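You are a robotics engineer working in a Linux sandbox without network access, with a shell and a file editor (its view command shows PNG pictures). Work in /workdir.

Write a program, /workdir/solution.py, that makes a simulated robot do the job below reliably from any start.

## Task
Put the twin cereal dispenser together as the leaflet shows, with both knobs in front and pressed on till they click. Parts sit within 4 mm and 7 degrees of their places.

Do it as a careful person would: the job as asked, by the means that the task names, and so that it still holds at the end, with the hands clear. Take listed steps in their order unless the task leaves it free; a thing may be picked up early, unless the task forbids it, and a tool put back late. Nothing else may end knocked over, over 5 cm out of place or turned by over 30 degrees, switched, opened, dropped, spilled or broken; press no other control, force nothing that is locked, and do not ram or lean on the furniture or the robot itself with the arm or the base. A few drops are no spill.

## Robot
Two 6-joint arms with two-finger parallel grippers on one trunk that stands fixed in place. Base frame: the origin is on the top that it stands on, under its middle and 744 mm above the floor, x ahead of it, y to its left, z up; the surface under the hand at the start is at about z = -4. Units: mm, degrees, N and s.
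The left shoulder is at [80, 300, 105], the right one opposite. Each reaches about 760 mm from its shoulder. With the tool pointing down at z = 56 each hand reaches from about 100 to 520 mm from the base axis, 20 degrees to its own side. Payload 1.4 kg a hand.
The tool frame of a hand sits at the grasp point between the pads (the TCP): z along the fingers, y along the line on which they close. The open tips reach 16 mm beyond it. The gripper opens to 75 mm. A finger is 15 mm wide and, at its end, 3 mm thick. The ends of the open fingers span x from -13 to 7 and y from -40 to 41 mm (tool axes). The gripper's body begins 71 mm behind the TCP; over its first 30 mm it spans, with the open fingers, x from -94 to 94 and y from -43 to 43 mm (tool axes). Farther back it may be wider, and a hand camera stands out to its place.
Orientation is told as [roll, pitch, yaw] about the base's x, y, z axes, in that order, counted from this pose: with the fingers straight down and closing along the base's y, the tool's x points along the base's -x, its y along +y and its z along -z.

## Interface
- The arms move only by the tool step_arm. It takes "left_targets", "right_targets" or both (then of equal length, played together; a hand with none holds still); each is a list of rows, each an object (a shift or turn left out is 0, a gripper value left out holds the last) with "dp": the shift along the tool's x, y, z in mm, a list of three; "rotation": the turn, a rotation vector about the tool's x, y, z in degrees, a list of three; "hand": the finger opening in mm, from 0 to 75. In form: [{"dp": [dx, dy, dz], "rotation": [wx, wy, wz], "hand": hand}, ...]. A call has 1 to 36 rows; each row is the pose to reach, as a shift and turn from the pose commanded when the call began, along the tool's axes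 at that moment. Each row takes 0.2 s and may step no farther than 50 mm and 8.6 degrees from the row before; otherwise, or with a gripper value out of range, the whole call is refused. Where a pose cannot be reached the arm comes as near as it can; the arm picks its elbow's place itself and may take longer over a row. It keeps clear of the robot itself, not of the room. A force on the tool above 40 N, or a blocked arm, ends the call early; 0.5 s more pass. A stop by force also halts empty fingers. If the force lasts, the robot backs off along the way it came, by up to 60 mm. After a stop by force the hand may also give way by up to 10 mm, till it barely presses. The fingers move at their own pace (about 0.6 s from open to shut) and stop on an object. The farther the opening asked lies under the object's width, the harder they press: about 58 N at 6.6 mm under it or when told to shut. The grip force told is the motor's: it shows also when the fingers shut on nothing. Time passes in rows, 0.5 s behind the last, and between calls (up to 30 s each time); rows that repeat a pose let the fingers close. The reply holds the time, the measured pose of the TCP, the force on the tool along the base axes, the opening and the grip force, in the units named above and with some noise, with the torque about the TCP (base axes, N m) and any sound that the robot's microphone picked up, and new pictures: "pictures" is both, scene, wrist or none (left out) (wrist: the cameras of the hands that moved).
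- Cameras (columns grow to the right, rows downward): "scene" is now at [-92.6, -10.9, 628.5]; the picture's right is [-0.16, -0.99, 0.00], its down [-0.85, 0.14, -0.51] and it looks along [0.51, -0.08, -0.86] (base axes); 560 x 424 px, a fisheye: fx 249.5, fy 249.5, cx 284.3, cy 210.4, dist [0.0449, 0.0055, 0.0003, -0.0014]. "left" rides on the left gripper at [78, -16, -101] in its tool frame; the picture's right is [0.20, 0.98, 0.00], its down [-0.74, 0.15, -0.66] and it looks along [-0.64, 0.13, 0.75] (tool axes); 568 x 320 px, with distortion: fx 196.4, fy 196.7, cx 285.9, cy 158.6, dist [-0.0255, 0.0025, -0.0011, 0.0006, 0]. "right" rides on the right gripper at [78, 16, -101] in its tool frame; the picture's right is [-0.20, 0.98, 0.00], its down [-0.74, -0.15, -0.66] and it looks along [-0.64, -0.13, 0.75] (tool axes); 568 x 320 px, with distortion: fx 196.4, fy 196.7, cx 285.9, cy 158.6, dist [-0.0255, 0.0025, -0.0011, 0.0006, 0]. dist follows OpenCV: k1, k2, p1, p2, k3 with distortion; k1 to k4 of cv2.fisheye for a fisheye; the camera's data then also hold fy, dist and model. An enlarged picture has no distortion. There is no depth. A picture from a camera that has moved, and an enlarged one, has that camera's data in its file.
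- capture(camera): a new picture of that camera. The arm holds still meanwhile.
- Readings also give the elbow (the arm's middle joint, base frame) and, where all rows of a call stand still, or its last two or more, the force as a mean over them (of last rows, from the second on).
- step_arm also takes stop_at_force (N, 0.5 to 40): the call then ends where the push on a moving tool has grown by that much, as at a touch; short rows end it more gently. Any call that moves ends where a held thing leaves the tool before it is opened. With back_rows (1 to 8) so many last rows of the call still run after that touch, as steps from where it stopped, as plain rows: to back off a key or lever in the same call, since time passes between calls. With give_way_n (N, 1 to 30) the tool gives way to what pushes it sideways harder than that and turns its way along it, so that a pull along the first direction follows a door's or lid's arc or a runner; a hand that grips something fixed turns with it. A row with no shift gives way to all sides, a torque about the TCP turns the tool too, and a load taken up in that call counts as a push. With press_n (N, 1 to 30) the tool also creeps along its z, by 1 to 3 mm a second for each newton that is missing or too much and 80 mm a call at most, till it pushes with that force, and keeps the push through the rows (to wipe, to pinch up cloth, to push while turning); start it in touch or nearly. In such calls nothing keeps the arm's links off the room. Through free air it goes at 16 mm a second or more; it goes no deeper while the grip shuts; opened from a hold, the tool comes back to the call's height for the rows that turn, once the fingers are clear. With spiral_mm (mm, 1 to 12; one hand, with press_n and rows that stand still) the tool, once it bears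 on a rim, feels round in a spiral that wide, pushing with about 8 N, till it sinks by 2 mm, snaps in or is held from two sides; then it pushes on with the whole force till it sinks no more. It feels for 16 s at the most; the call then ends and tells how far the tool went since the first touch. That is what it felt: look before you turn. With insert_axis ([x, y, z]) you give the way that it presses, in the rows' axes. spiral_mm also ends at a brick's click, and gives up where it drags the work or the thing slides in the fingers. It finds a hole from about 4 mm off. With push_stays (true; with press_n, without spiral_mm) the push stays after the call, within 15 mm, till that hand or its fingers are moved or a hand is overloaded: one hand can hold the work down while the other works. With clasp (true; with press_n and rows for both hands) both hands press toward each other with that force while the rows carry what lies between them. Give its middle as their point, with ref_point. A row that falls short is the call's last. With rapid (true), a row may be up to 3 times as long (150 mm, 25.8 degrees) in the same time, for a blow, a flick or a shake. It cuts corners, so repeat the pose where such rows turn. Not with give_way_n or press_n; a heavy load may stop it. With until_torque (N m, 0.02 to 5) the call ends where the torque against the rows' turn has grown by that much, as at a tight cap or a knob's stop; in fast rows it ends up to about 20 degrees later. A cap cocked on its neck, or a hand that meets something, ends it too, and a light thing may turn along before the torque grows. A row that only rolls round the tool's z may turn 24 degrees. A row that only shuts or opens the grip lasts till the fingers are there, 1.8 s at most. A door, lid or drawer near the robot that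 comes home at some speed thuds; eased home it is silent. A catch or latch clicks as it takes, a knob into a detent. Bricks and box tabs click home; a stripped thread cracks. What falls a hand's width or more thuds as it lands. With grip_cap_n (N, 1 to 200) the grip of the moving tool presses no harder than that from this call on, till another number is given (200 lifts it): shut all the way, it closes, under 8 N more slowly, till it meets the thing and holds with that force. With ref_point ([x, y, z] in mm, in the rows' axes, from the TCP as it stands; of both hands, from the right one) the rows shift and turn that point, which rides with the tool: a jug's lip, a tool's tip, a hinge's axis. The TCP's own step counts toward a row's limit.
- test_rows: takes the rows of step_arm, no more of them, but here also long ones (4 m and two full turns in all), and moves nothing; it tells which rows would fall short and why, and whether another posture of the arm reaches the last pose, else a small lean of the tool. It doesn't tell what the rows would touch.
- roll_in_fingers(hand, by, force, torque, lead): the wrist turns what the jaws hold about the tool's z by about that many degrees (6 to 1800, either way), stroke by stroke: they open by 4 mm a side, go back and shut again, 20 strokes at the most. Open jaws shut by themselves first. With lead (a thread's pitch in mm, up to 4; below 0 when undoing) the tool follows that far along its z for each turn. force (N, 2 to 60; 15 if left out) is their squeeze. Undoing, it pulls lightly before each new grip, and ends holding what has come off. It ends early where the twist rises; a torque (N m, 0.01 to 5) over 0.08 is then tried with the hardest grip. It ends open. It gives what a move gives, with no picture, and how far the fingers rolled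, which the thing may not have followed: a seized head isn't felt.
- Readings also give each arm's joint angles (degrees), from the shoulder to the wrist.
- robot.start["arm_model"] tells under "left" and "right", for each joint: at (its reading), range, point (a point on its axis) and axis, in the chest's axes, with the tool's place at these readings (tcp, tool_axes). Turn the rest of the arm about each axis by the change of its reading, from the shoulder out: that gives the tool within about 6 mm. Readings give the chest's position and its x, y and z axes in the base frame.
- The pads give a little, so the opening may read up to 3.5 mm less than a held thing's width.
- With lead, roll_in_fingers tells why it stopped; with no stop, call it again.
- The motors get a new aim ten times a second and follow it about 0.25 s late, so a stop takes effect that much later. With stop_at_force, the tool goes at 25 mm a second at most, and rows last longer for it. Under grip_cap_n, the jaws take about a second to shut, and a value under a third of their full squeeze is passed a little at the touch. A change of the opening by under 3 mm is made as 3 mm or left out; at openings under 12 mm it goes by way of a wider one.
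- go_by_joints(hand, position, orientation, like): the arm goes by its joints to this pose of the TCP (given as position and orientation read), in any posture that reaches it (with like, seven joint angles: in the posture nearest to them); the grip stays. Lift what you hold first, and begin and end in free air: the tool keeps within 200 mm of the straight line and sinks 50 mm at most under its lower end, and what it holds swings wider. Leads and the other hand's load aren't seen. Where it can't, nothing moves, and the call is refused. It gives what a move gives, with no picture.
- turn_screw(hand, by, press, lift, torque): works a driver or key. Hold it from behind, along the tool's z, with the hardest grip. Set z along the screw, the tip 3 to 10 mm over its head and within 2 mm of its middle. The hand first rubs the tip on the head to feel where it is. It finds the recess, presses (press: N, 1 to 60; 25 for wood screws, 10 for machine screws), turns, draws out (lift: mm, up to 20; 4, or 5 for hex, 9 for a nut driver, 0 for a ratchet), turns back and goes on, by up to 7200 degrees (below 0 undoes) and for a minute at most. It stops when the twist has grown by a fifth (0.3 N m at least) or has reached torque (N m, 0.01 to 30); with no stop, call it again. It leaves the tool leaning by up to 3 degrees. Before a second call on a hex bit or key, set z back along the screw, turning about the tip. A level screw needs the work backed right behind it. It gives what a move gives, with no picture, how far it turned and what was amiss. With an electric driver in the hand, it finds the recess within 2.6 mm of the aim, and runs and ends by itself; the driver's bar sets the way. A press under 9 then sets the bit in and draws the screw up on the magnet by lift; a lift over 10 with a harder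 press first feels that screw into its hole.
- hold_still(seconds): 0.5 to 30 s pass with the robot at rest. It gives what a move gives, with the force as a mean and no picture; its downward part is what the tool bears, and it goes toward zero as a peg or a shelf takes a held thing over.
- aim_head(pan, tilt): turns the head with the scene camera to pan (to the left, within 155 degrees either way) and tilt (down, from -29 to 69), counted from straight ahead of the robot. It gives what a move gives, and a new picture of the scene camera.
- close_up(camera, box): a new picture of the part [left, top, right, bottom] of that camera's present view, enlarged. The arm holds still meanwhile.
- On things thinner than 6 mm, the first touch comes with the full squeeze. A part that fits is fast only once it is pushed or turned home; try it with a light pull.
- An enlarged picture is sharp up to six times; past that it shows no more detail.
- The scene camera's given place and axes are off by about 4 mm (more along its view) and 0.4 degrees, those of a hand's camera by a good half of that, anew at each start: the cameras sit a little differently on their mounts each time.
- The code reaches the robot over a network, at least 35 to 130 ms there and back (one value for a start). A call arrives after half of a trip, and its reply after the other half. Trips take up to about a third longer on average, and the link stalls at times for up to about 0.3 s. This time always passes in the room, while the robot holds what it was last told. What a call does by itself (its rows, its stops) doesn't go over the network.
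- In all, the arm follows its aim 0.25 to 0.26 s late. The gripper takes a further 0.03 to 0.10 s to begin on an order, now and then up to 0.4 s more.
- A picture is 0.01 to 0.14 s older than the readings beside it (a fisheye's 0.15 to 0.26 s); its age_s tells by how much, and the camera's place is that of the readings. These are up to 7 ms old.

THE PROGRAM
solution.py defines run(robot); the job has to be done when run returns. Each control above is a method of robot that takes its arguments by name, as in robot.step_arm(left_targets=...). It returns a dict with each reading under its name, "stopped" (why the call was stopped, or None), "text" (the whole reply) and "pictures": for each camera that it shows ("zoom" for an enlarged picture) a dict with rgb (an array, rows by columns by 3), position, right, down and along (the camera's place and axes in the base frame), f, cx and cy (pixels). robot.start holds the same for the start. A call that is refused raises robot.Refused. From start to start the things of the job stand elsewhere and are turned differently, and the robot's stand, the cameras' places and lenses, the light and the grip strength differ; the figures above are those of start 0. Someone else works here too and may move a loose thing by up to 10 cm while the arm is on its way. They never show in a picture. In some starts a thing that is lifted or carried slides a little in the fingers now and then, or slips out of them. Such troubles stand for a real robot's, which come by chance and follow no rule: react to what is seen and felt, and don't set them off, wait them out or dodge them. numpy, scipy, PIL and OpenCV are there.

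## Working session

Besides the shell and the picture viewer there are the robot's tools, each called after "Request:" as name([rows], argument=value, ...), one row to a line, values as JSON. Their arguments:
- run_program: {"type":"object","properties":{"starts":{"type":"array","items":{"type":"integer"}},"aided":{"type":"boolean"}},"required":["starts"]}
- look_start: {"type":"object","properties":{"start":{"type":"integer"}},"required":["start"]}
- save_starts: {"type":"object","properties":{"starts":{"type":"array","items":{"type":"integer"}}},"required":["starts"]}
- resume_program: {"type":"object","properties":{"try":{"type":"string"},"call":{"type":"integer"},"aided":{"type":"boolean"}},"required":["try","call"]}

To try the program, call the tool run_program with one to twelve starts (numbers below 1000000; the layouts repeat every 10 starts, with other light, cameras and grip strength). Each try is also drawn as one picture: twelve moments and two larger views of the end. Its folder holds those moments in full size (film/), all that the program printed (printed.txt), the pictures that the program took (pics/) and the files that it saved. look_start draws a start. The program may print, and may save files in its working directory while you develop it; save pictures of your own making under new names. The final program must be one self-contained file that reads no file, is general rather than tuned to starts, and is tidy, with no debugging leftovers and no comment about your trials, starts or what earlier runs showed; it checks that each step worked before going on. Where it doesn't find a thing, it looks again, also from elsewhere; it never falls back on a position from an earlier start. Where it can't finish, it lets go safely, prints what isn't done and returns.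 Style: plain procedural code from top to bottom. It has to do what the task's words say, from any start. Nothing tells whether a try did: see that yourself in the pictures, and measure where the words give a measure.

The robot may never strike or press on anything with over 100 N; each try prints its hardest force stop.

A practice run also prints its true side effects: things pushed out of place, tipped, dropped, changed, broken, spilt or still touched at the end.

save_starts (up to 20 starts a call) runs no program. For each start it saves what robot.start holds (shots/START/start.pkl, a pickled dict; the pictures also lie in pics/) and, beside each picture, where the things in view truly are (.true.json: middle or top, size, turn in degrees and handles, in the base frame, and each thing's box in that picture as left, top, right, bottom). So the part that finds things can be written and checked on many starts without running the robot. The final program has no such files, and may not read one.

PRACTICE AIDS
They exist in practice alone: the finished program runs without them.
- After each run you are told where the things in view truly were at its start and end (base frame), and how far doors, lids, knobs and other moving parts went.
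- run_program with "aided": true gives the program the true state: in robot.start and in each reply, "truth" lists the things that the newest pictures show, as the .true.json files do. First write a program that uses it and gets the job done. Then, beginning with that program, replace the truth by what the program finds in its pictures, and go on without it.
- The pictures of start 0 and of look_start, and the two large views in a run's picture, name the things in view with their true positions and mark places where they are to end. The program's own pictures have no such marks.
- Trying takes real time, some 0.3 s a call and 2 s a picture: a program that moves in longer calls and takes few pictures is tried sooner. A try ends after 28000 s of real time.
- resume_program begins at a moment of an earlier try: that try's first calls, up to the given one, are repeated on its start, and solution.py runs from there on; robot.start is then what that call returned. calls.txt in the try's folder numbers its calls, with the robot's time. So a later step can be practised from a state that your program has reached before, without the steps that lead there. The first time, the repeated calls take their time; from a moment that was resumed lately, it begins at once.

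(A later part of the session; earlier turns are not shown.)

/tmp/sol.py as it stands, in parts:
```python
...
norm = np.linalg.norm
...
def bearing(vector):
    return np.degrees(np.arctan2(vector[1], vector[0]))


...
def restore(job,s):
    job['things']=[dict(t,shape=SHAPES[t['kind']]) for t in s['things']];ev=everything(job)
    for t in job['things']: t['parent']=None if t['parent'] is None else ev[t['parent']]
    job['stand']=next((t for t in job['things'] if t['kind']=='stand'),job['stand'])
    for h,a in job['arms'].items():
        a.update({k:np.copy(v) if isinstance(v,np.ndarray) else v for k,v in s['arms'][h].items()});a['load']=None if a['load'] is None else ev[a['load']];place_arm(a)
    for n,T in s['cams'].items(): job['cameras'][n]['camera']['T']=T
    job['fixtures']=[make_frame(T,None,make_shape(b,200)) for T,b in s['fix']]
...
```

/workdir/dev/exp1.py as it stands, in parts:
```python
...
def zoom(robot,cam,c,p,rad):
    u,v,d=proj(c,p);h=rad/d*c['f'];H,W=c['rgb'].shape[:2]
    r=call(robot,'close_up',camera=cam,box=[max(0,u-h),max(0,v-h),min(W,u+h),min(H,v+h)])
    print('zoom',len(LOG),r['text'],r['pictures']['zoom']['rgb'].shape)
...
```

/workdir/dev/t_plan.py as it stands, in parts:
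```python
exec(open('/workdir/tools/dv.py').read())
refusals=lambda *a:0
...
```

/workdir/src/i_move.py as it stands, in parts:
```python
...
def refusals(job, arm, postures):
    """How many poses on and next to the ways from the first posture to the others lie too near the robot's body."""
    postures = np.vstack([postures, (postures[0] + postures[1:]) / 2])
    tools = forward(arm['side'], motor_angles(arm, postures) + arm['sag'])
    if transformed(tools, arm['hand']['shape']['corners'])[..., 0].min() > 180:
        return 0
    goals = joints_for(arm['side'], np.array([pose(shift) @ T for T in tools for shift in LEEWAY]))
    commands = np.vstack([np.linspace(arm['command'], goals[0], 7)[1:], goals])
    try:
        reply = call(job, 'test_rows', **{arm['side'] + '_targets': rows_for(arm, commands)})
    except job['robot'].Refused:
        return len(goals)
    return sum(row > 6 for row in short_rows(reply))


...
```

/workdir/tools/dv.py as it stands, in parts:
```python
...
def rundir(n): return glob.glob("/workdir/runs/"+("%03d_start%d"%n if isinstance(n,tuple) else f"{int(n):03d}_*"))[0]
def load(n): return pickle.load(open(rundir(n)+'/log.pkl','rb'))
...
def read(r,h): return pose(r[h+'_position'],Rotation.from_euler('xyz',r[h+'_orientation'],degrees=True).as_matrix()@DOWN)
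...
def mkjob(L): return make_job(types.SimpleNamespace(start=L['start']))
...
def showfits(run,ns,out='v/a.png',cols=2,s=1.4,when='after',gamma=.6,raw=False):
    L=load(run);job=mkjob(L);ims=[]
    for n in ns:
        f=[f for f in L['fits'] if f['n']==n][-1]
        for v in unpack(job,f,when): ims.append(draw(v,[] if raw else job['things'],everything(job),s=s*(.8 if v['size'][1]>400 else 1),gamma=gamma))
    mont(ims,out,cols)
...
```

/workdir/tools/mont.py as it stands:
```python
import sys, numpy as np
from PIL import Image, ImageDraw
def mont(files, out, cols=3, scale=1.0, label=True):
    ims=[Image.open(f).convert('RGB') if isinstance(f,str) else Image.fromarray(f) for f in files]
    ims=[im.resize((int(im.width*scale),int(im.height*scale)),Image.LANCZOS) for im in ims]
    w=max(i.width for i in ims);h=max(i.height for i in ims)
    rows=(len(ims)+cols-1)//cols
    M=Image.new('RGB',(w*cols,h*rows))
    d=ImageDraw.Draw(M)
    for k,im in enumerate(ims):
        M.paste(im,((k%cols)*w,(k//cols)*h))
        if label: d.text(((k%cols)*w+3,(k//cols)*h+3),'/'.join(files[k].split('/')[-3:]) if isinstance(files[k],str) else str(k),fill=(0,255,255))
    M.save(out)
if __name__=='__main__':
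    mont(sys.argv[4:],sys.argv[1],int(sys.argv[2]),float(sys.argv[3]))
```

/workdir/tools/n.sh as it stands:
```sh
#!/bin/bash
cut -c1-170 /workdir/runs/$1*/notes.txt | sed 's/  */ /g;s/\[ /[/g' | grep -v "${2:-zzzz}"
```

```bash
cd /workdir; ls runs/028_start248 runs/028_start248/*/ | head -60; cat runs/028_start248/calls.txt | tail -20; tools/n.sh 028_start232 'camfit\|best_fit' | grep -n 'SETBACK\|plan\|CHECKPOINT' | cut -c1-200
```

```text
runs/028_start248:
calls.txt
film
film.png
pics
printed.txt
solution.py

runs/028_start248/film/:
00_0s.png
01_3s.png
02_3s.png
03_6s.png
04_6s.png
05_15s.png
06_28s.png
07_28s.png
08_33s.png
09_41s.png
10_49s.png
11_54s.png

runs/028_start248/pics/:
000_left.json
000_left.png
000_right.json
000_right.png
000_scene.json
000_scene.png
001_scene.json
001_scene.png
002_scene.json
002_scene.png
003_scene.json
003_scene.png
004_scene.json
004_scene.png
013_scene.json
013_scene.png
014_scene.json
014_scene.png
015_zoom.json
015_zoom.png
016_zoom.json
016_zoom.png
017_zoom.json
017_zoom.png
018_zoom.json
018_zoom.png
020_zoom.json
020_zoom.png
021_zoom.json
021_zoom.png
022_zoom.json
022_zoom.png
023_zoom.json
023_zoom.png
024_zoom.json
024_zoom.png
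026_zoom.json
21 40.7 s close_up
22 40.9 s close_up
23 44.1 s close_up
24 44.5 s close_up
25 49.0 s close_up
26 49.1 s close_up
27 49.3 s close_up
28 49.4 s close_up
29 49.6 s close_up
30 49.8 s close_up
31 49.9 s close_up
32 50.1 s close_up
33 52.5 s close_up
34 52.7 s close_up
35 52.8 s close_up
36 53.0 s close_up
37 53.1 s close_up
38 53.3 s close_up
39 53.4 s close_up
40 53.6 s close_up
10:69 124s CHECKPOINT chute
11:81 124s plan chute left 13.10 25.00 [231. 221.] [385. 128. 95.]
14:86 135s SETBACK a chute is not where it was
15:87 138s CHECKPOINT chute
16:110 144s plan chute left 12.92 25.00 [240. 141.] [385. 128. 95.]
32:133 202s CHECKPOINT lined
39:143 212s CHECKPOINT chute
40:220 225s plan chute left 8.57 12.50 [191. -82.] [205. 42. 0.]
51:239 272s CHECKPOINT chute
52:251 278s plan chute left 13.44 25.00 [203. 39.] [374. -1. 95.]
61:264 306s SETBACK the left arm stopped: stopped in row 4 (left hand): the held thing left the tool; the commanded pose is now the measured one
63:267 311s CHECKPOINT chute
64:290 318s plan chute left 13.30 25.00 [200. 45.] [374. -1. 95.]
83:321 401s CHECKPOINT lined
90:331 411s CHECKPOINT wheel
91:343 428s plan wheel left 13.45 25.00 [363. 336.] [384. 128. 140.]
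110:373 473s CHECKPOINT lined
117:383 485s CHECKPOINT wheel
118:394 499s plan wheel left 11.65 30.00 [164. -158.] [373. -3. 140.]
134:423 552s CHECKPOINT lined
141:433 564s CHECKPOINT knob
142:446 582s plan knob left 12.52 45.00 [345. 425.] [338. 131. 142.]
158:470 625s CHECKPOINT lined
175:490 649s CHECKPOINT knob
176:803 662s plan knob left -3.34 25.00 [116. -213.] [297. 318. 17.]
185:818 748s SETBACK the left arm stopped: stopped in row 17 (left hand): the held thing left the tool; the commanded pose is now the measured one
187:821 754s CHECKPOINT knob
188:842 765s plan knob right 9.38 35.00 [354. -41.] [327. 5. 142.]
191:847 816s SETBACK a knob is not where it was
192:848 818s CHECKPOINT knob
193:867 825s plan knob right 12.34 45.00 [204. 67.] [327. 5. 142.]
209:896 921s CHECKPOINT lined
224:914 942s CHECKPOINT hopper
225:923 966s plan hopper left 13.28 45.00 [529. 262.] [385. 128. 150.]
228:927 976s SETBACK a hopper is not where it was
229:928 978s CHECKPOINT hopper
230:944 984s plan hopper left 13.22 45.00 [529. 262.] [385. 128. 150.]
249:974 1050s CHECKPOINT lined
256:984 1060s CHECKPOINT hopper
257:991 1076s plan hopper right 10.72 55.00 [373. -181.] [373. -2. 150.]
276:1023 1129s CHECKPOINT lined
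283:1033 1139s CHECKPOINT lid
284:1040 1156s plan lid right 11.41 52.50 [322. -334.] [374. 5. 295.]
287:1044 1166s SETBACK a lid is not where it was
288:1045 1169s CHECKPOINT lid
289:1626 1176s SETBACK a lid lies so that no hand can take it
290:1627 1236s CHECKPOINT lid
291:2218 1236s SETBACK a lid lies so that no hand can take it
292:2219 1297s CHECKPOINT lid
293:2807 1297s SETBACK a lid lies so that no hand can take it
294:2808 1358s CHECKPOINT lid
295:2885 1358s plan lid left 7.11 45.00 [544. 447.] [424. 466. 0.]
306:2906 1414s CHECKPOINT lid
307:2920 1421s plan lid left 12.14 52.50 [424. 474.] [374. 3. 295.]
316:2932 1452s SETBACK the left arm stopped: stopped in row 17 (left hand): the held thing left the tool; the commanded pose is now the measured one
318:2935 1458s CHECKPOINT lid
319:2949 1463s plan lid left 12.61 52.50 [513. 391.] [374. 5. 295.]
344:2995 1544s CHECKPOINT lined
351:3005 1553s CHECKPOINT lid
352:3587 1640s SETBACK a lid lies so that no hand can take it
353:3588 1696s CHECKPOINT lid
354:4134 1696s SETBACK a lid lies so that no hand can take it
355:4135 1756s CHECKPOINT lid
356:4204 1756s plan lid right 8.77 45.00 [323. -334.] [315. -196. 0.]
359:4208 1780s SETBACK a lid is not where it was
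360:4209 1782s CHECKPOINT lid
361:4722 1788s SETBACK a lid lies so that no hand can take it
362:4723 1845s CHECKPOINT lid
363:5289 1865s SETBACK a lid lies so that no hand can take it
364:5290 1918s CHECKPOINT lid
365:5925 1987s SETBACK a lid lies so that no hand can take it
366:5926 2049s CHECKPOINT lid
367:6425 2049s SETBACK a lid lies so that no hand can take it
368:6426 2108s CHECKPOINT lid
369:6517 2108s plan lid right 8.94 45.00 [323. -334.] [346. -231. 0.]
380:6534 2156s CHECKPOINT lid
381:6537 2162s plan lid left 13.40 45.00 [351. -234.] [386. 130. 293.]
397:6561 2210s CHECKPOINT lined
```

```bash
cd /workdir; cat > dev/t24.py <<'E'
exec(open('tools/dv.py').read())
L=load((28,232))
import collections
c=collections.Counter()
for n,control,k,r,a in L['log']:
    if 1045<n<1626 and control=='test_rows':
        c[(list(k)[0],re.sub(r'[\d.]+','#',r['text'])[:200])]+=1
for k,v in c.most_common(12): print(v,k)
for n,control,k,r,a in L['log']:
    if n in(1060,1100,1300,1500): print(n,control,r['text'][:700])
E
python3 dev/t24.py; tools/n.sh 028_start232 | sed -n '/^1033/,/^1627/p' | cut -c1-200; cat dev/t_plan.py
```

```text
213 ('left_targets', 'every row is in reach')
169 ('right_targets', 'every row is in reach')
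17 ('left_targets', "left hand would fall short: row #, #, #, #, #, #, #, #, #, #, #, #, #, #, #, #, #, #, #, #, #, #, #, #, #, #, #, #, #, #, # (row #: the arm would meet the robot's body; short by # mm and # degrees; no")
17 ('left_targets', "left hand would fall short: row # (row #: the arm would meet the robot's body; short by # mm and # degrees; another posture of the arm reaches the last pose)")
16 ('right_targets', "right hand would fall short: row # (row #: the arm would meet the robot's body; short by # mm and # degrees; another posture of the arm reaches the last pose)")
12 ('right_targets', "right hand would fall short: row #, #, # (row #: the arm would meet the robot's body; short by # mm and # degrees; another posture of the arm reaches the last pose)")
10 ('left_targets', "left hand would fall short: row #, #, # (row #: the arm would meet the robot's body; short by # mm and # degrees; another posture of the arm reaches the last pose)")
7 ('left_targets', "left hand would fall short: row #, #, #, # (row #: the arm would meet the robot's body; short by # mm and # degrees; another posture of the arm reaches the last pose)")
7 ('right_targets', "right hand would fall short: row #, #, #, # (row #: the arm would meet the robot's body; short by # mm and # degrees; another posture of the arm reaches the last pose)")
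6 ('left_targets', "left hand would fall short: row #, # (row #: the arm would meet the robot's body; short by # mm and # degrees; another posture of the arm reaches the last pose)")
5 ('right_targets', "right hand would fall short: row #, # (row #: the arm would meet the robot's body; short by # mm and # degrees; another posture of the arm reaches the last pose)")
5 ('left_targets', "left hand would fall short: row #, #, #, #, #, #, #, #, #, #, #, #, #, #, #, #, #, #, #, #, #, #, #, #, #, # (row #: the arm would meet the robot's body; short by # mm and # degrees; no clear posture ")
1060 test_rows every row is in reach
1100 test_rows right hand would fall short: row 16, 17 (row 16: the arm would meet the robot's body; short by 3.0 mm and 0.0 degrees; another posture of the arm reaches the last pose)
1300 test_rows every row is in reach
1500 test_rows every row is in reach
1033 1139s measure stand True 0.37 d [-0.2 -0. 0. 0. 0. 0. ] l[-0.1 -0. -0.2 0. -0.1 -0.2] r[-0.9 0.9 -1.3 -0. 0.1 -0.4]
1033 1139s seated hopper [-1.02 0.46 -0.03 0.46 0.47 -0.96] 0.59 0.53
1033 1139s CHECKPOINT lid
1037 1156s best_fit lid 0.56 [544. 447. 0.] 50 [0. 0. 1.]
1038 1156s best_fit lid 0.40 [322. -334. 0.] 80 [0. 0. 1.]
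1039 1156s best_fit stand 0.42 [387. 63. 0.] -5 [0. 0. 1.]
1040 1156s plan lid right 11.41 52.50 [322. -334.] [374. 5. 295.]
1042 1163s measure lid False 0.18 d [0. 0. 0. 0. 0. 0.]
1043 1164s gap 42.60 42.80
1044 1166s SETBACK a lid is not where it was
1045 1169s CHECKPOINT lid
1047 1176s best_fit lid 0.55 [544. 447. 0.] 50 [0. 0. 1.]
1048 1176s best_fit stand 0.42 [387. 61. 0.] -5 [0. 0. 1.]
1051 1176s best_fit lid 0.25 [40. 241. 0.] 1 [0. 0. 1.]
1051 1176s best_fit lid 0.12 [78. 260. 0.] 56 [0. 0. 1.]
1051 1176s best_fit lid 0.07 [435. 651. 0.] 5 [0. 0. 1.]
1051 1176s best_fit lid 0.08 [406. 733. 0.] 4 [0. 0. 1.]
1051 1176s best_fit lid 0.08 [487. 659. 0.] 14 [0. 0. 1.]
1051 1176s best_fit lid 0.34 [39. 237. 33.] 91 [0. 0. -1.]
1051 1176s best_fit lid 0.16 [603. 678. 33.] 75 [0. 0. -1.]
1051 1176s best_fit lid 0.15 [375. 736. 33.] 76 [-0. 0. -1.]
1051 1176s best_fit lid 0.14 [413. 727. 33.] 75 [0. 0. -1.]
1051 1176s best_fit lid 0.11 [339. 740. 33.] 7 [0. 0. -1.]
1052 1176s best_fit lid 0.52 [312. -324. 33.] 80 [-0. 0. -1.]
1626 1176s SETBACK a lid lies so that no hand can take it
1627 1236s CHECKPOINT lid
exec(open('/workdir/tools/dv.py').read())
refusals=lambda *a:0
def layout(s):
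    st=pickle.load(open(f'shots/{s}/start.pkl','rb'));job=make_job(types.SimpleNamespace(start=st))
    tr=json.load(open(glob.glob(f'shots/{s}/pics/*scene*.true.json')[0]))['things']
    for t in tr[:11]:
        n=t['name'].split()[-1];job['things'].append(dict(make_frame(pose(t['centre'][:2]+[RESTS[n][0][2,3]],[0,0,t['yaw']+90])@pose([9.4 if n=='wheel' else 0,0,0]),None,SHAPES[n]),kind=n))
    job['stand']=job['things'][0]
    b=min((t for t in tr if 'box' in t['name']),key=lambda t:t['centre'][1]);T=pose(b['centre'][:2]+[0],[0,0,b['yaw']+90])
    for xs,ys in (((-110,900),(-1500,1500)),((-1900,900),(-900,-95)),((-1900,900),(1130,1900))): job['fixtures'].append(make_frame(T,None,make_shape([box(xs,ys,(0,1200))],300)))
    for a in job['arms'].values(): a['angles']=joints_for(a['side'],tool_pose([280,BASE[a['side']][1],440],0,82));place_arm(a)
    return job
def chain(job,thing,seat):
    out=''
    for _ in range(6):
        p=plan_next_move(job,thing,seat)
        if p is None: return out+'FAIL'
        p['grasp']=GRASPS[thing['kind']][0][p['grasp']]
        out+='%s%d/%d'%(p['arm']['side'][0],np.degrees(np.arctan2(p['grasp'][0,2]+p['grasp'][1,2],-p['grasp'][2,2])),p['merit'])
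        thing.update(T=p['seat']['T'],parent=p['seat']['parent'])
        if thing['parent']: return out
        out+='>'
    return out+'LOOP'
if __name__=='__main__':
  for s in range(10):
    job=layout(s);t0=time.time();o=[]
    for kind in SEATS:
        o.append(kind[0].upper())
        for _ in range(2):
            seat=free_seats(job,kind)[0];side=apply(inv(job['stand']['T']),where(seat)[:3,3])[1]
            thing=max(loose_parts(job,kind),key=lambda t:side*t['T'][1,3]);o.append(chain(job,thing,seat));thing.update(T=seat['T'],parent=seat['parent'])
    print(s,*o,'%ds'%(time.time()-t0))
```

```bash
cd /workdir; tools/n.sh 028_start232 | sed -n '/^1627/,$p' | grep -v 'lid 0\.[012]' | cut -c1-150 | grep -v 'line_up\|glide' | head -120; cat runs/028_start232/printed.txt | tail -30
```

```text
1627 1236s CHECKPOINT lid
1628 1236s best_fit lid 0.55 [544. 447. 0.] 50 [0. 0. 1.]
1629 1236s best_fit stand 0.41 [387. 61. 0.] -5 [0. 0. 1.]
1632 1236s best_fit lid 0.34 [39. 237. 33.] 1 [0. 0. -1.]
1633 1236s best_fit lid 0.52 [312. -324. 33.] 80 [-0. 0. -1.]
1634 1236s best_fit lid 0.39 [323. -334. 0.] 80 [0. 0. 1.]
2218 1236s SETBACK a lid lies so that no hand can take it
2219 1297s CHECKPOINT lid
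2220 1297s best_fit lid 0.55 [544. 447. 0.] 50 [0. 0. 1.]
2221 1297s best_fit stand 0.41 [387. 61. 0.] -5 [0. 0. 1.]
2224 1297s best_fit lid 0.33 [39. 237. 33.] 91 [0. 0. -1.]
2225 1297s best_fit lid 0.52 [312. -324. 33.] 80 [0. 0. -1.]
2226 1297s best_fit lid 0.38 [322. -334. 0.] 80 [0. 0. 1.]
2807 1297s SETBACK a lid lies so that no hand can take it
2808 1358s CHECKPOINT lid
2809 1358s best_fit lid 0.55 [544. 447. 0.] 50 [0. 0. 1.]
2810 1358s best_fit stand 0.41 [387. 61. 0.] -5 [0. 0. 1.]
2813 1358s best_fit lid 0.33 [39. 237. 33.] 91 [0. 0. -1.]
2814 1358s best_fit lid 0.40 [323. -334. 0.] 80 [0. 0. 1.]
2815 1358s best_fit lid 0.53 [312. -324. 33.] 80 [0. 0. -1.]
2885 1358s plan lid left 7.11 45.00 [544. 447.] [424. 466. 0.]
2888 1378s measure lid True 0.73 d [2.6 0.9 0. 0. 0. -0.1] l[-10.8 -1.2 -0.6 -0.1 0.1 0.9]
2891 1384s measure lid True 0.58 d [1.6 0.1 0. 0. 0. 0.2] l[0.2 1.2 -0.7 -0.1 -0.2 -0. ]
2894 1390s measure lid True 0.65 d [-0.3 0.7 0. 0. 0. 0.2] l[0.4 0.6 -0.3 -0.1 0. -0. ]
2895 1392s gap 0 24.80
2897 1394s measure lid True 0.68 d [0.4 -0.1 0. 0.1 0. -0.1] l[0.1 0.1 0.3 -0. 0. 0. ]
2900 1403s measure lid True 0.71 d [-0. -0.1 -0. -0. 0. -0.1] l[0. 0. 0. 0. 0. 0.]
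2905 1412s gap 37.60 37.80
2906 1414s CHECKPOINT lid
2908 1421s best_fit lid 0.56 [424. 474. 0.] 28 [0. 0. 1.]
2909 1421s best_fit stand 0.42 [387. 61. 0.] -5 [0. 0. 1.]
2912 1421s best_fit lid 0.33 [39. 237. 33.] 1 [0. 0. -1.]
2913 1421s best_fit lid 0.39 [323. -334. 0.] 80 [0. 0. 1.]
2914 1421s best_fit lid 0.51 [312. -324. 33.] 80 [-0. 0. -1.]
2920 1421s plan lid left 12.14 52.50 [424. 474.] [374. 3. 295.]
2923 1434s measure lid True 0.63 d [2.4 -1.9 0. 0. 0. 0.2] l[4.2 0.5 0.4 -0. 0.1 -0.2]
2925 1437s measure lid True 0.65 d [0.1 -1.2 0. 0. 0. -0.1] l[-0.4 0.8 -0.4 -0.1 -0.1 -0. ]
2928 1443s measure lid True 0.69 d [0.4 -0.1 0. 0. 0. -0. ] l[-0.3 -0.1 -0.2 0. -0.1 -0. ]
2929 1444s gap 0 24.60
2931 1446s measure lid True 0.69 d [1.5 0. 0.2 0.1 -0.2 -0.2] l[0. 0. 0. 0. 0. 0.]
2932 1452s REPLY step_arm stopped in row 17 (left hand): the held thing left the tool; the commanded pose is now the measured one {'heard': 'thud'}
2932 1452s SETBACK the left arm stopped: stopped in row 17 (left hand): the held thing left the tool; the commanded pose is now the measured one
2934 1456s gap 12.00 12.00
2935 1458s CHECKPOINT lid
2938 1463s best_fit stand 0.42 [387. 63. 0.] -5 [0. 0. 1.]
2941 1463s best_fit lid 0.52 [515. 392. 0.] 38 [0. 0. 1.]
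2941 1463s best_fit lid 0.44 [496. 379. 33.] 38 [0. 0. -1.]
2941 1463s best_fit lid 0.33 [39. 237. 33.] 1 [0. 0. -1.]
2942 1463s best_fit lid 0.47 [513. 391. 0.] 38 [0. 0. 1.]
2943 1463s best_fit lid 0.39 [496. 379. 33.] 38 [0. 0. -1.]
2944 1463s best_fit lid 0.40 [323. -334. 0.] 80 [0. 0. 1.]
2945 1463s best_fit lid 0.52 [312. -324. 33.] 80 [0. 0. -1.]
2949 1463s plan lid left 12.61 52.50 [513. 391.] [374. 5. 295.]
2951 1478s measure lid True 0.67 d [1.9 -1.1 0. 0. 0. 0.5] l[-0.4 0.4 -1.5 -0.1 -0. 0.2]
2954 1483s measure lid True 0.65 d [-0.3 -1.7 0. 0. 0. -0.1] l[-0.4 1.1 -0.2 -0.1 -0.1 -0.1]
2956 1486s measure lid True 0.62 d [0.3 -0.3 0. 0. 0. -0.2] l[-0.1 -0. -0.1 0. -0.1 -0. ]
2957 1488s gap 0 24.60
2959 1490s measure lid True 0.69 d [1.1 0.1 0. -0.2 -0.2 -0.5] l[0. 0. 0. 0. 0. 0.]
2962 1507s watching True [33. -14. 80. 63. -18. -14.]
2965 1507s measure lid True 0.62 d [-0.7 -0.3 0.1 0.2 0.2 0.2] l[-1.1 -1.8 0.3 1. 0.4 0.2] r[-3. -3.5 1.4 0.4 1.1 0.4]
2970 1512s measure lid True 0.61 d [0.2 0.3 0.1 -0. -0.1 -0.1] l[0.2 -3. -0.2 0.1 0.2 0. ] r[0.3 0.2 -0.8 0.1 -0.1 0.1]
2975 1517s measure lid True 0.59 d [0.6 -1.6 -0.2 -0.1 -0.2 0.1] l[0.2 0.1 0.2 -0.1 0. 0.1] r[0.2 0.1 -0.3 0. -0. 0. ]
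2981 1524s measure lid True 0.60 d [-0.1 -0.1 0.2 0. -0.1 0.2] l[0.2 -0.2 -0.6 0. -0.1 -0.1] r[0.2 0.1 0. 0. -0. 0. ]
2988 1534s measure lid True 0.63 d [-0.5 1.7 0.1 0.1 0.2 -0.2] l[-0.1 0.3 0.2 -0. 0. 0. ] r[-0. 0.2 -0.1 0. 0. 0. ]
2995 1544s measure lid True 0.62 d [-0.2 0. 0.1 -0. -0. 0.2] l[-0.1 -0.4 -0.2 0. -0. 0. ] r[0. 0. -0. 0. -0. 0.]
2995 1544s CHECKPOINT lined
2996 1548s down lid [0.78 0.13 2.06 -0.74 -1.07 0.13] [0.4 -0.4 1.3]
2999 1548s measure lid True 0.68 d [-0.4 0. -0.1 -0. 0.1 -0.3] l[-0.1 0.3 0.1 -0. -0. -0.1] r[-0. -0.1 0.3 -0. 0.1 0. ]
2999 1548s short 2.19
3001 1550s gap 37.60 37.60
3005 1553s measure stand False 0.27 d [0. 0. 0. 0. 0. 0.]
3005 1553s seated lid [-0.71 -2.04 0.75 -0.23 0.07 -0.16] 0.56 0.50
3005 1553s CHECKPOINT lid
3008 1567s best_fit stand 0.43 [387. 63. 0.] -5 [0. 0. 1.]
3011 1567s best_fit lid 0.33 [35. 237. 33.] 1 [0. 0. -1.]
3012 1567s best_fit lid 0.39 [323. -334. 0.] 80 [0. 0. 1.]
3013 1567s best_fit lid 0.51 [312. -324. 33.] 80 [0. 0. -1.]
3021 1580s best_fit lid 0.45 [317. -326. 33.] 81 [0. 0. -1.]
3022 1580s best_fit lid 0.35 [318. -326. 33.] 81 [0. 0. -1.]
3066 1640s best_fit stand 0.42 [387. 61. 0.] -5 [0. 0. 1.]
3069 1640s best_fit lid 0.33 [35. 237. 33.] 1 [0. 0. -1.]
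3070 1640s best_fit lid 0.52 [312. -324. 33.] 80 [-0. 0. -1.]
3587 1640s SETBACK a lid lies so that no hand can take it
3588 1696s CHECKPOINT lid
3589 1696s best_fit stand 0.41 [387. 61. 0.] -5 [0. 0. 1.]
3592 1696s best_fit lid 0.33 [39. 237. 33.] 1 [0. 0. -1.]
3593 1696s best_fit lid 0.52 [312. -324. 33.] 80 [0. 0. -1.]
3594 1696s best_fit lid 0.39 [323. -334. 0.] 80 [0. 0. 1.]
4134 1696s SETBACK a lid lies so that no hand can take it
4135 1756s CHECKPOINT lid
4136 1756s best_fit stand 0.42 [387. 61. 0.] -5 [0. 0. 1.]
4139 1756s best_fit lid 0.33 [35. 237. 33.] 1 [0. 0. -1.]
4140 1756s best_fit lid 0.40 [323. -334. 0.] 80 [0. 0. 1.]
4141 1756s best_fit lid 0.52 [312. -324. 33.] 80 [-0. 0. -1.]
4204 1756s plan lid right 8.77 45.00 [323. -334.] [315. -196. 0.]
4206 1776s measure lid False 0.30 d [0. 0. 0. 0. 0. 0.]
4207 1778s gap 42.60 42.80
4208 1780s SETBACK a lid is not where it was
4209 1782s CHECKPOINT lid
4211 1788s best_fit stand 0.43 [387. 61. 0.] -5 [0. 0. 1.]
4214 1788s best_fit lid 0.34 [39. 237. 33.] 1 [-0. 0. -1.]
4215 1788s best_fit lid 0.52 [312. -324. 33.] 80 [0. 0. -1.]
4216 1788s best_fit lid 0.39 [323. -334. 0.] 80 [0. 0. 1.]
4722 1788s SETBACK a lid lies so that no hand can take it
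4723 1845s CHECKPOINT lid
4724 1845s best_fit stand 0.41 [387. 61. 0.] -5 [0. 0. 1.]
4727 1845s best_fit lid 0.33 [39. 237. 33.] 1 [0. 0. -1.]
4728 1845s best_fit lid 0.39 [323. -334. 0.] 80 [0. 0. 1.]
4729 1845s best_fit lid 0.51 [312. -324. 33.] 80 [0. 0. -1.]
4737 1858s best_fit lid 0.34 [323. -326. 0.] -8 [0. 0. 1.]
4738 1858s best_fit lid 0.44 [319. -324. 33.] -9 [0. 0. -1.]
5289 1865s SETBACK a lid lies so that no hand can take it
5290 1918s CHECKPOINT lid
5291 1918s best_fit stand 0.42 [387. 63. 0.] -5 [0. 0. 1.]
5294 1918s best_fit lid 0.33 [35. 237. 33.] 1 [0. 0. -1.]
5295 1918s best_fit lid 0.39 [323. -334. 0.] 80 [0. 0. 1.]
5296 1918s best_fit lid 0.51 [312. -324. 33.] 80 [0. 0. -1.]
5304 1931s best_fit lid 0.32 [337. -328. 0.] 81 [0. 0. 1.]
5304 1931s best_fit lid 0.41 [317. -325. 33.] 81 [-0. 0. -1.]
5305 1931s best_fit lid 0.31 [338. -328. 0.] 81 [0. 0. 1.]
Trying again: a chute is not where it was.
Trying again: the left arm stopped: stopped in row 4 (left hand): the held thing left the tool; the commanded pose is now the measured one.
Trying again: the left arm stopped: stopped in row 17 (left hand): the held thing left the tool; the commanded pose is now the measured one.
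Trying again: a knob is not where it was.
Trying again: a hopper is not where it was.
Trying again: a lid is not where it was.
Trying again: a lid lies so that no hand can take it.
Trying again: a lid lies so that no hand can take it.
Trying again: a lid lies so that no hand can take it.
Trying again: the left arm stopped: stopped in row 17 (left hand): the held thing left the tool; the commanded pose is now the measured one.
Trying again: a lid lies so that no hand can take it.
Trying again: a lid lies so that no hand can take it.
Trying again: a lid is not where it was.
Trying again: a lid lies so that no hand can take it.
Trying again: a lid lies so that no hand can take it.
Trying again: a lid lies so that no hand can take it.
Trying again: a lid lies so that no hand can take it.
```

View /workdir/runs/028_start232/film.png

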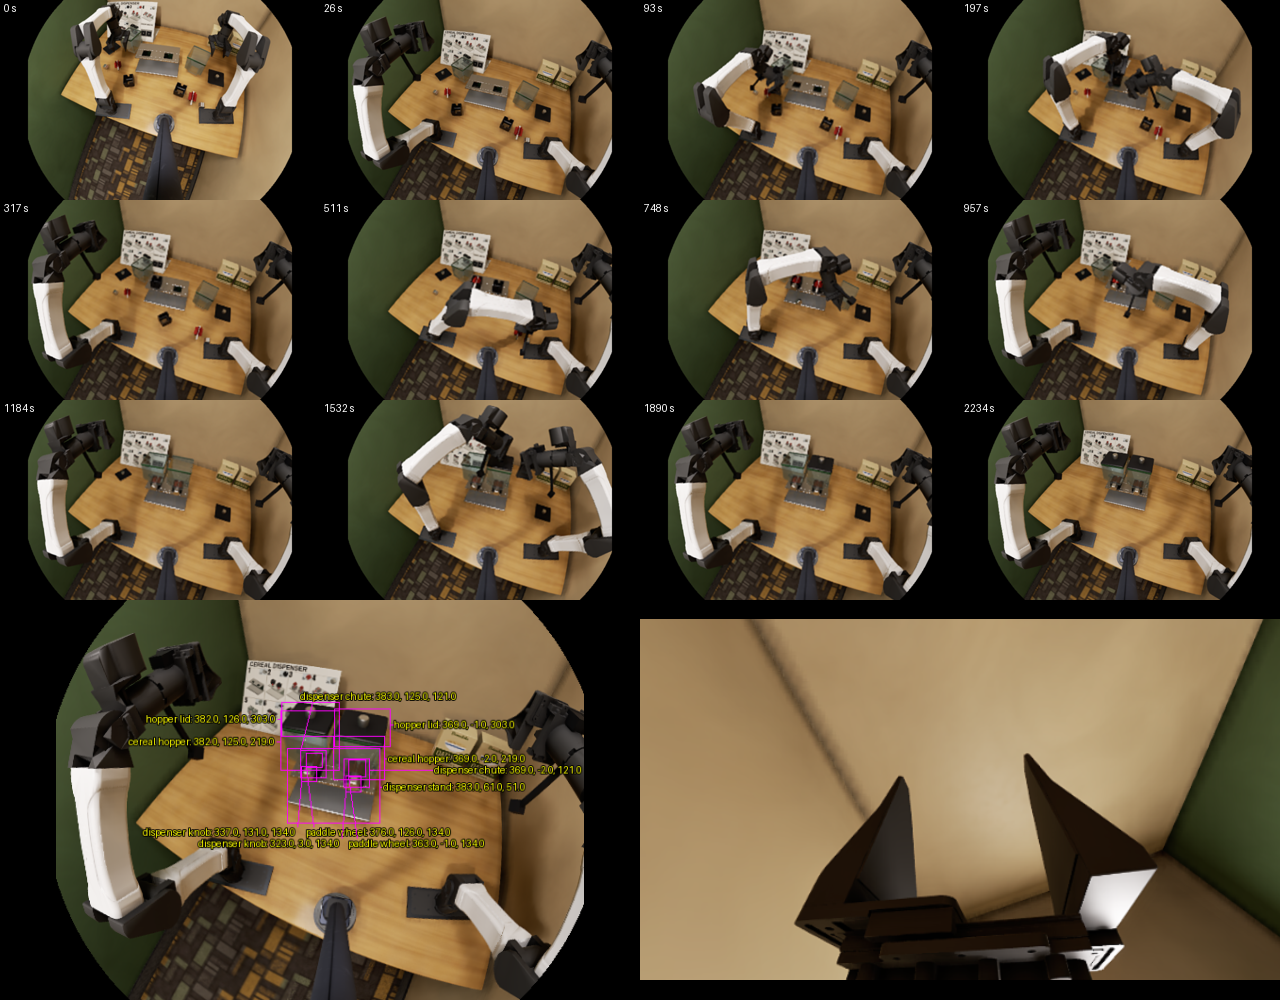

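```bash
cd /workdir; tools/n.sh 028_start232 | grep -n 'lid' | head -12 | cut -c1-150; tools/n.sh 028_start232 | sed -n '/^6426/,$p' | head -20; ls runs/028_start232/pics | wc -l; cat > dev/t24.py <<'E'
exec(open('tools/dv.py').read())
showfits((28,232),[1042,4206],'v/a.png',cols=2,s=1.2)
E
python3 dev/t24.py
```

```text
31:38 26s best_fit lid 0.54 [546. 450. 0.] 50 [0. 0. 1.]
32:39 26s best_fit lid 0.42 [316. -331. 0.] 80 [0. 0. 1.]
33:40 26s best_fit lid 0.20 [39. 246. 0.] 0 [0. 0. 1.]
34:41 26s best_fit lid 0.18 [327. -289. 0.] 61 [0. 0. 1.]
35:42 26s best_fit lid 0.17 [289. -326. 0.] 79 [0. 0. 1.]
36:43 26s best_fit lid 0.12 [283. -359. 0.] 53 [0. 0. 1.]
37:44 26s best_fit lid 0.09 [301. -384. 0.] 23 [0. 0. 1.]
69:76 124s best_fit lid 0.55 [544. 447. 0.] 50 [0. 0. 1.]
70:77 124s best_fit lid 0.41 [323. -334. 0.] 80 [0. 0. 1.]
84:94 144s best_fit lid 0.55 [544. 447. 0.] 50 [0. 0. 1.]
85:95 144s best_fit lid 0.39 [323. -334. 0.] 80 [0. 0. 1.]
119:114 177s glide 1 [0.13 -1.79 -1.62] sag [0.35 -0.6 0.05 -0.24 0.37 0.45]
6426 2108s CHECKPOINT lid
6427 2108s best_fit stand 0.42 [387. 61. 0.] -5 [0. 0. 1.]
6430 2108s best_fit lid 0.24 [40. 241. 0.] 1 [0. 0. 1.]
6430 2108s best_fit lid 0.07 [368. 739. 0.] 8 [0. 0. 1.]
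6430 2108s best_fit lid 0.08 [595. 612. 0.] 13 [0. 0. 1.]
6430 2108s best_fit lid 0.22 [32. 657. 0.] 75 [0. 0. 1.]
6430 2108s best_fit lid 0.12 [74. 260. 0.] 59 [0. 0. 1.]
6430 2108s best_fit lid 0.33 [35. 237. 33.] 1 [-0. 0. -1.]
6430 2108s best_fit lid 0.14 [375. 736. 33.] 76 [-0. 0. -1.]
6430 2108s best_fit lid 0.14 [592. 681. 33.] 76 [0. 0. -1.]
6430 2108s best_fit lid 0.13 [422. 724. 33.] 76 [0. 0. -1.]
6430 2108s best_fit lid 0.09 [344. 740. 33.] 8 [0. 0. -1.]
6431 2108s best_fit lid 0.40 [323. -334. 0.] 80 [0. 0. 1.]
6432 2108s best_fit lid 0.52 [312. -324. 33.] 80 [0. 0. -1.]
6433 2108s best_fit lid 0.21 [39. 237. 33.] 1 [-0. 0. -1.]
6434 2108s best_fit lid 0.23 [39. 239. 33.] 1 [0. 0. -1.]
6435 2108s best_fit lid 0.21 [40. 242. 0.] 1 [0. 0. 1.]
6436 2108s best_fit lid 0.21 [285. -319. 33.] 79 [-0. 0. -1.]
6437 2108s best_fit lid 0.18 [372. 736. 33.] 76 [-0. 0. -1.]
6438 2108s best_fit lid 0.20 [593. 680. 33.] 76 [0. 0. -1.]
1468
```

View /workdir/v/a.png

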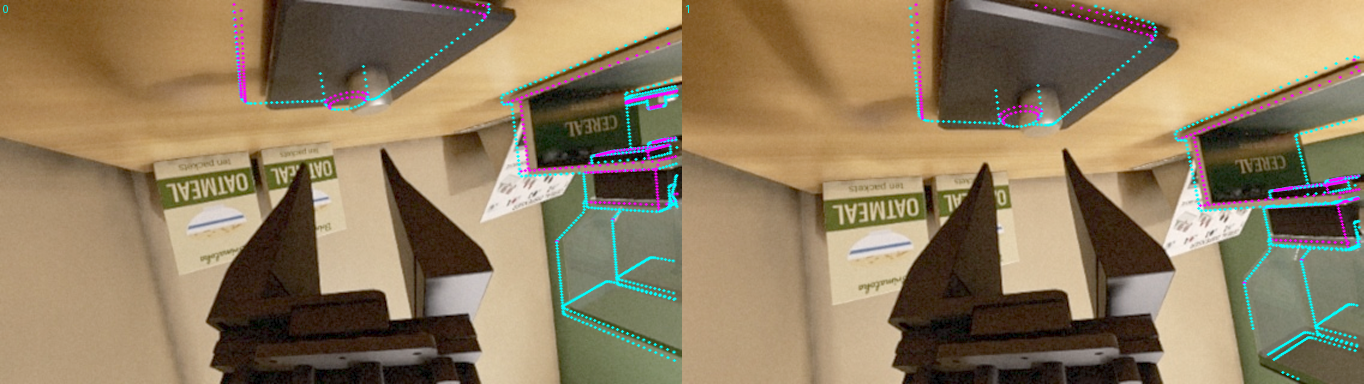

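Request:
save_starts(starts=[232,248,231])

```text
shots/232: start.pkl, pics/000_scene.true.json, pics/000_right.true.json, pics/000_left.true.json
shots/248: start.pkl, pics/000_scene.true.json, pics/000_right.true.json, pics/000_left.true.json
shots/231: start.pkl, pics/000_scene.true.json, pics/000_right.true.json, pics/000_left.true.json
```

```bash
cd /workdir; cat dev/t3.py | head -60; cat dev/t_find.py
```

```text
__name__='x';exec(open('/workdir/dev/t_plan.py').read())
rng=np.random.default_rng(0);job=layout(0)
for kind in SEATS:
    for j in range(2):
        seat=free_seats(job,kind)[0];thing=max(loose_parts(job,kind),key=lambda t:t['T'][1,3])
        if j==0:
          for i,rest in enumerate(RESTS[kind]):
            t0=time.time();o=[]
            if kind=='lid' or not i: continue
            for h in (0,80,180):
                thing.update(T=pose([*rng.uniform((200,100),(215,170)),0],[0,0,h])@rest,parent=None);o.append(chain(job,thing,seat))
            print(kind,i,*o,'%ds'%(time.time()-t0),flush=True)
        thing.update(T=seat['T'],parent=seat['parent'])
exec(open('/workdir/tools/dv.py').read())
import types
def truthpose(t):
    n=t['name'].split()[-1];return n,pose(t['centre'][:2]+[REST_HEIGHT.get(n,0)],[0,0,t['yaw']+90])@pose([9.4 if n=='wheel' else 0,0,0])
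for s in (0,26,7):
    L=load((6,s));job=make_job(types.SimpleNamespace(start=L[0][2]));V=[]
    TR=[truthpose(t) for t in L[0][2]['truth'][:11]]
    for n,k,r,c in L:
        if n=='aim_head': take_readings(job,r);cam=make_frame(pose([0,0,4])@told_pose(r['pictures']['scene']));wide=make_view(r['pictures']['scene'],cam)
        if n=='close_up' and c['tag']=='survey': V.append(make_view(r['pictures']['zoom'],cam))
    for kind in ('stand','hopper','lid','chute','wheel','knob'):
        t0=time.time();out=[];reach = np.ptp(SHAPES[kind]['corners'], axis=0)[:2].max()
        for view in V if kind!='stand' else [wide]:
            tried=[]
            for score,T in likely_poses(job,view,kind,pose([0,0,REST_HEIGHT.get(kind,0)])):
                if len(tried)<5 and all(norm(T[:3,3]-o[:3,3])>reach/3 for o in tried):
                    tried.append(T);th=dict(make_frame(T,None,SHAPES[kind]),kind=kind)
                    sh=best_fit(job,[view],th,[T],[2+reach/50,2+reach/50,0,0,0,4])
                    e=min((offset(G,th['T']) for n,G in TR if n==kind),key=lambda e:norm(e[:3]))
                    out.append((score+sh,score,sh,norm(e[:3]),wrapped(e[5],360/TURNS_ALIKE[kind]),th))
        out.sort(key=lambda o:-o[0]);job['things']+=[o[-1] for o in out if o[3]<12][:2]
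        print(s,kind,'%.1fs'%(time.time()-t0),' | '.join('%.2f %.2f d%.0f a%.0f'%o[1:5] for o in out[:4]))
```

```bash
cd /workdir; cat > dev/t24.py <<'E'
exec(open('tools/dv.py').read())
tr=json.load(open('shots/232/pics/000_scene.true.json'))['things']
L=load((28,232));job=mkjob(L);restore(job,L['ck'][69])
for t in tr[:11]:
    n=t['name'].split()[-1]
    x=min((x for x in job['things'] if x['kind']==n),key=lambda x:norm(x['T'][:2,3]-t['centre'][:2]))
    print(n,t['centre'],t['yaw'],x['T'][:3,3].round(1),round(bearing(x['T'][:,0])))
restore(job,L['ck'][1033])
import os
fs=sorted(glob.glob(rundir((28,232))+'/pics/*zoom.png'))
print([os.path.basename(f) for f in fs[:40]])
E
python3 dev/t24.py; sed -n '36,42p' runs/028_start232/calls.txt
```

```text
stand [383.0, 61.0, 51.0] -96.0 [ 387.10   62.60    0.00] -5
chute [233.0, 219.0, 26.0] -79.0 [ 231.10  220.90    0.00] 12
wheel [359.0, 329.0, 15.0] -69.0 [ 363.40  335.80   20.40] 22
hopper [528.0, 256.0, 70.0] -116.0 [ 529.00  262.40    0.00] 65
lid [548.0, 442.0, 11.0] -130.0 [ 543.70  447.40    0.00] 50
chute [189.0, -77.0, 26.0] -110.0 [191.70 -82.30   0.00] 161
wheel [154.0, -149.0, 15.0] -103.0 [ 164.30 -158.10   20.40] -12
hopper [363.0, -174.0, 70.0] -116.0 [ 372.70 -181.30    0.00] 65
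lid [314.0, -322.0, 11.0] -101.0 [ 322.60 -334.30    0.00] 80
knob [350.0, 422.0, 11.0] -102.0 [ 344.90  425.30   17.20] -10
knob [114.0, -204.0, 11.0] -94.0 [ 116.30 -213.30   17.20] -3
['015_zoom.png', '016_zoom.png', '017_zoom.png', '018_zoom.png', '020_zoom.png', '021_zoom.png', '022_zoom.png', '023_zoom.png', '025_zoom.png', '026_zoom.png', '027_zoom.png', '028_zoom.png', '029_zoom.png', '030_zoom.png', '031_zoom.png', '032_zoom.png', '033_zoom.png', '034_zoom.png', '036_zoom.png', '037_zoom.png', '038_zoom.png', '039_zoom.png', '040_zoom.png', '041_zoom.png', '042_zoom.png', '043_zoom.png', '044_zoom.png', '045_zoom.png', '046_zoom.png', '047_zoom.png', '048_zoom.png', '049_zoom.png', '050_zoom.png', '052_zoom.png', '053_zoom.png', '054_zoom.png', '055_zoom.png', '056_zoom.png', '058_zoom.png', '059_zoom.png']
36 48.1 s close_up
37 48.2 s close_up
38 50.7 s close_up
39 50.9 s close_up
40 51.0 s close_up
41 51.1 s close_up
42 51.3 s close_up
```

```bash
cd /workdir; tools/n.sh 028_start231 | sed -n '/^57[0-9] /,/^660/p' | cut -c1-130 | awk '$4!="hopper" || $5>0.3' | head -60; grep -n -v 'step_arm\|test_rows' runs/028_start231/calls.txt | awk '$0 ~ /^(58|59|60)[0-9]:/' | head -12; ls runs/028_start231/pics | grep png | awk -F_ '$1>330 && $1<400' | tr '\n' ' '
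```

```text
571 720s best_fit hopper 0.73 [407. 322. 0.] 2 [0. 0. 1.]
572 720s best_fit hopper 0.70 [461. -123. 0.] 6 [0. 0. 1.]
573 720s best_fit lid 0.63 [389. 520. 0.] 85 [0. 0. 1.]
574 720s best_fit lid 0.40 [527. -276. 0.] 33 [0. 0. 1.]
575 720s best_fit stand 0.53 [380. 100. 0.] 4 [0. 0. 1.]
575 720s plan hopper left 13.46 45.00 [407. 322.] [368. 164. 149.]
577 725s measure hopper True 0.79 d [-0.3 -0.6 0. 0. 0. 0.1] l[-2.4 -0.2 0.5 0.1 -0.3 -0.3]
579 730s glide 2 [-0.14 1.03 -0.73] sag [0.14 0.04 -0.36 -0.13 0.23 -0.04]
580 730s measure hopper True 0.78 d [0.5 0.6 0. 0. 0. 0.3] l[-0.6 1.2 0.6 -0. 0. -0.1]
581 733s glide 1 [0.65 -0.08 -0.34] sag [-0.04 -0.19 -0.2 -0.17 -0.21 0.04]
582 733s measure hopper True 0.66 d [-1.1 0.1 0. 0. 0. 0.6] l[-0. 0.2 0.3 -0. 0.1 0. ]
583 735s glide 1 [0.34 -0.29 -0.43] sag [0.12 -0.34 -0.1 -0.25 -0.06 -0.25]
584 735s measure hopper True 0.64 d [-0. -0.1 0. 0. 0. -0.3] l[-0.1 0.3 -0.1 -0. -0.1 -0. ]
585 736s gap 0 3.00
587 739s measure hopper True 0.65 d [1.2 0.1 -0.1 0.1 -0.2 -0.2] l[0.7 -0.2 0.5 0. 0.1 -0. ]
588 742s REPLY step_arm stopped in row 6 (left hand): the held thing left the tool; the commanded pose is now the measured one {}
588 742s SETBACK the left arm stopped: stopped in row 6 (left hand): the held thing left the tool; the commanded pose is now the m
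590 746s gap 12.00 11.80
594 751s best_fit hopper 0.70 [461. -123. 0.] 6 [0. 0. 1.]
595 751s best_fit lid 0.49 [389. 521. 0.] 85 [0. 0. 1.]
596 751s best_fit lid 0.40 [527. -277. 0.] 33 [0. 0. 1.]
597 751s best_fit stand 0.51 [380. 100. 0.] 4 [0. 0. 1.]
608 751s plan hopper left 11.54 52.50 [461. -123.] [368. 164. 149.]
611 782s measure hopper True 0.81 d [0.3 0. 0. 0. 0. 0.2] l[-0.7 0. -1. -0.2 0.1 0.4]
614 790s glide 3 [1.23 -0.54 -1.95] sag [-0.05 0.02 -0.57 0.04 0.16 0. ]
615 790s measure hopper True 0.78 d [0.5 0.2 0. 0. 0. 0.6] l[1.3 -1.8 -0.7 0.1 -0. 0. ]
621 810s glide 6 [-1.3 -0.82 -1.4 ] sag [-0.02 -0.11 -0.23 -0.13 0.03 0. ]
622 810s measure hopper True 0.86 d [-0.3 -1. 0. 0. 0. -1.3] l[-1. 0.7 -0.3 0. -0.2 -0.3]
624 815s glide 2 [-0.68 0.56 0.51] sag [-0.04 -0.24 -0.52 0.31 0.06 0.05]
625 815s measure hopper True 0.76 d [-0.2 -0.3 0. 0. 0. -0.3] l[-0.2 -0.2 0.2 0. 0.1 -0. ]
626 816s gap 0 3.00
628 818s measure hopper True 0.86 d [-2.3 0.2 -0.8 0.1 1. -0.2] l[0.4 0.7 1. -0.3 0.1 0.3]
631 834s watching True [43. 23. 56. 70. -27. -36.]
634 834s measure hopper True 0.59 d [-1.7 -0.5 -0.2 0.2 -0.1 -0.6] l[-1.4 -0.1 -1.8 0.3 -1.1 -0.1] r[-1.7 -0.3 -4. 0.9 -0.1 -0.7]
636 839s glide 2 [0.82 0.48 0.67] sag [-0.14 -0.18 -0.65 -2.1 -0.21 -0.41]
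639 839s measure hopper True 0.57 d [-0.7 -0. -0. 0. 0.1 0. ] l[-0.1 0.2 -0.2 -0.1 -0.1 0.1] r[-0.1 -0. -0.7 0. 0. 0.1]
639 839s line_up hopper [-0.51 1.34 7.46 0.26 0.43 0.07]
644 850s glide 5 [0.33 0.32 0.25] sag [-0.08 0.08 -1.17 -1.7 -0.06 -0.54]
647 850s measure hopper True 0.59 d [0.1 -0.2 -0.1 -0.2 0.1 0.1] l[0.3 -0.1 0.3 0. 0.1 -0.1] r[0. 0. 0. 0. 0. 0.]
647 850s line_up hopper [0.46 -0.23 -0.21 -0.15 -0.07 0.12]
647 850s CHECKPOINT lined
648 854s down hopper [-0.05 -0.64 0.72 -0.5 -0.8 0.06] [-0.5 -0.7 2.6]
651 854s measure hopper True 0.62 d [0.7 0.2 0.1 0. -0.1 -0.1] l[0.2 1. -0. -0.1 -0. -0. ] r[-0.2 -0.2 0.1 0.1 -0. -0. ]
651 854s short 0.83
653 857s gap 15.50 15.90
657 860s measure stand True 0.61 d [-0.4 -0.3 0. 0. 0. 0. ] l[1.1 -1.3 0.3 0.3 0.6 0.1] r[0.2 0.2 -0.1 0. 0. 0.1]
657 860s seated hopper [0.26 0.04 0.05 0.4 -0.12 0.32] 0.61 0.55
661 875s best_fit lid 0.50 [389. 521. 0.] 85 [0. 0. 1.]
662 875s best_fit lid 0.45 [527. -276. 0.] 33 [0. 0. 1.]
663 875s best_fit stand 0.48 [380. 100. 0.] 4 [0. 0. 1.]
709 960s best_fit hopper 0.36 [577. -384. 55.] -3 [-1. 0. 0.]
709 960s best_fit hopper 0.35 [557. -349. 55.] -2 [-1. 0. 0.]
710 960s best_fit hopper 0.35 [578. -388. 55.] 1 [-1. 0. 0.]
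711 960s best_fit hopper 0.32 [556. -346. 55.] -2 [-1. 0. 0.]
1103 973s plan hopper right -19.90 147.50 [578. -388.] [160. -10. 55.]
1106 1009s measure hopper False 0.29 d [0. 0. 0. 0. 0. 0.]
1107 1010s gap 81.80 74.70
1108 1012s SETBACK a hopper is not where it was
1111 1021s best_fit lid 0.51 [389. 521. 0.] 85 [0. 0. 1.]
1112 1021s best_fit lid 0.45 [527. -276. 0.] 33 [0. 0. 1.]
580:580 729.9 s capture
582:582 732.7 s capture
584:584 735.1 s capture
587:587 738.7 s capture
589:589 744.3 s hold_still
593:593 751.2 s go_by_joints
594:594 751.3 s close_up
595:595 751.4 s close_up
596:596 751.6 s close_up
597:597 751.7 s close_up
598:598 751.9 s close_up
599:599 752.0 s close_up
332_zoom.png 333_zoom.png 334_zoom.png 340_zoom.png 341_zoom.png 342_zoom.png 343_zoom.png 344_zoom.png 345_zoom.png 346_zoom.png 347_zoom.png 348_zoom.png 354_zoom.png 355_left.png 357_zoom.png 360_zoom.png 363_zoom.png 368_zoom.png 369_zoom.png 370_zoom.png 372_left.png 373_zoom.png 374_zoom.png 377_left.png 378_zoom.png 379_zoom.png 381_left.png 382_zoom.png 383_zoom.png 388_zoom.png 389_zoom.png 390_zoom.png 393_zoom.png 394_zoom.png 395_zoom.png 396_zoom.png 397_zoom.png 398_zoom.png 399_zoom.png 
```

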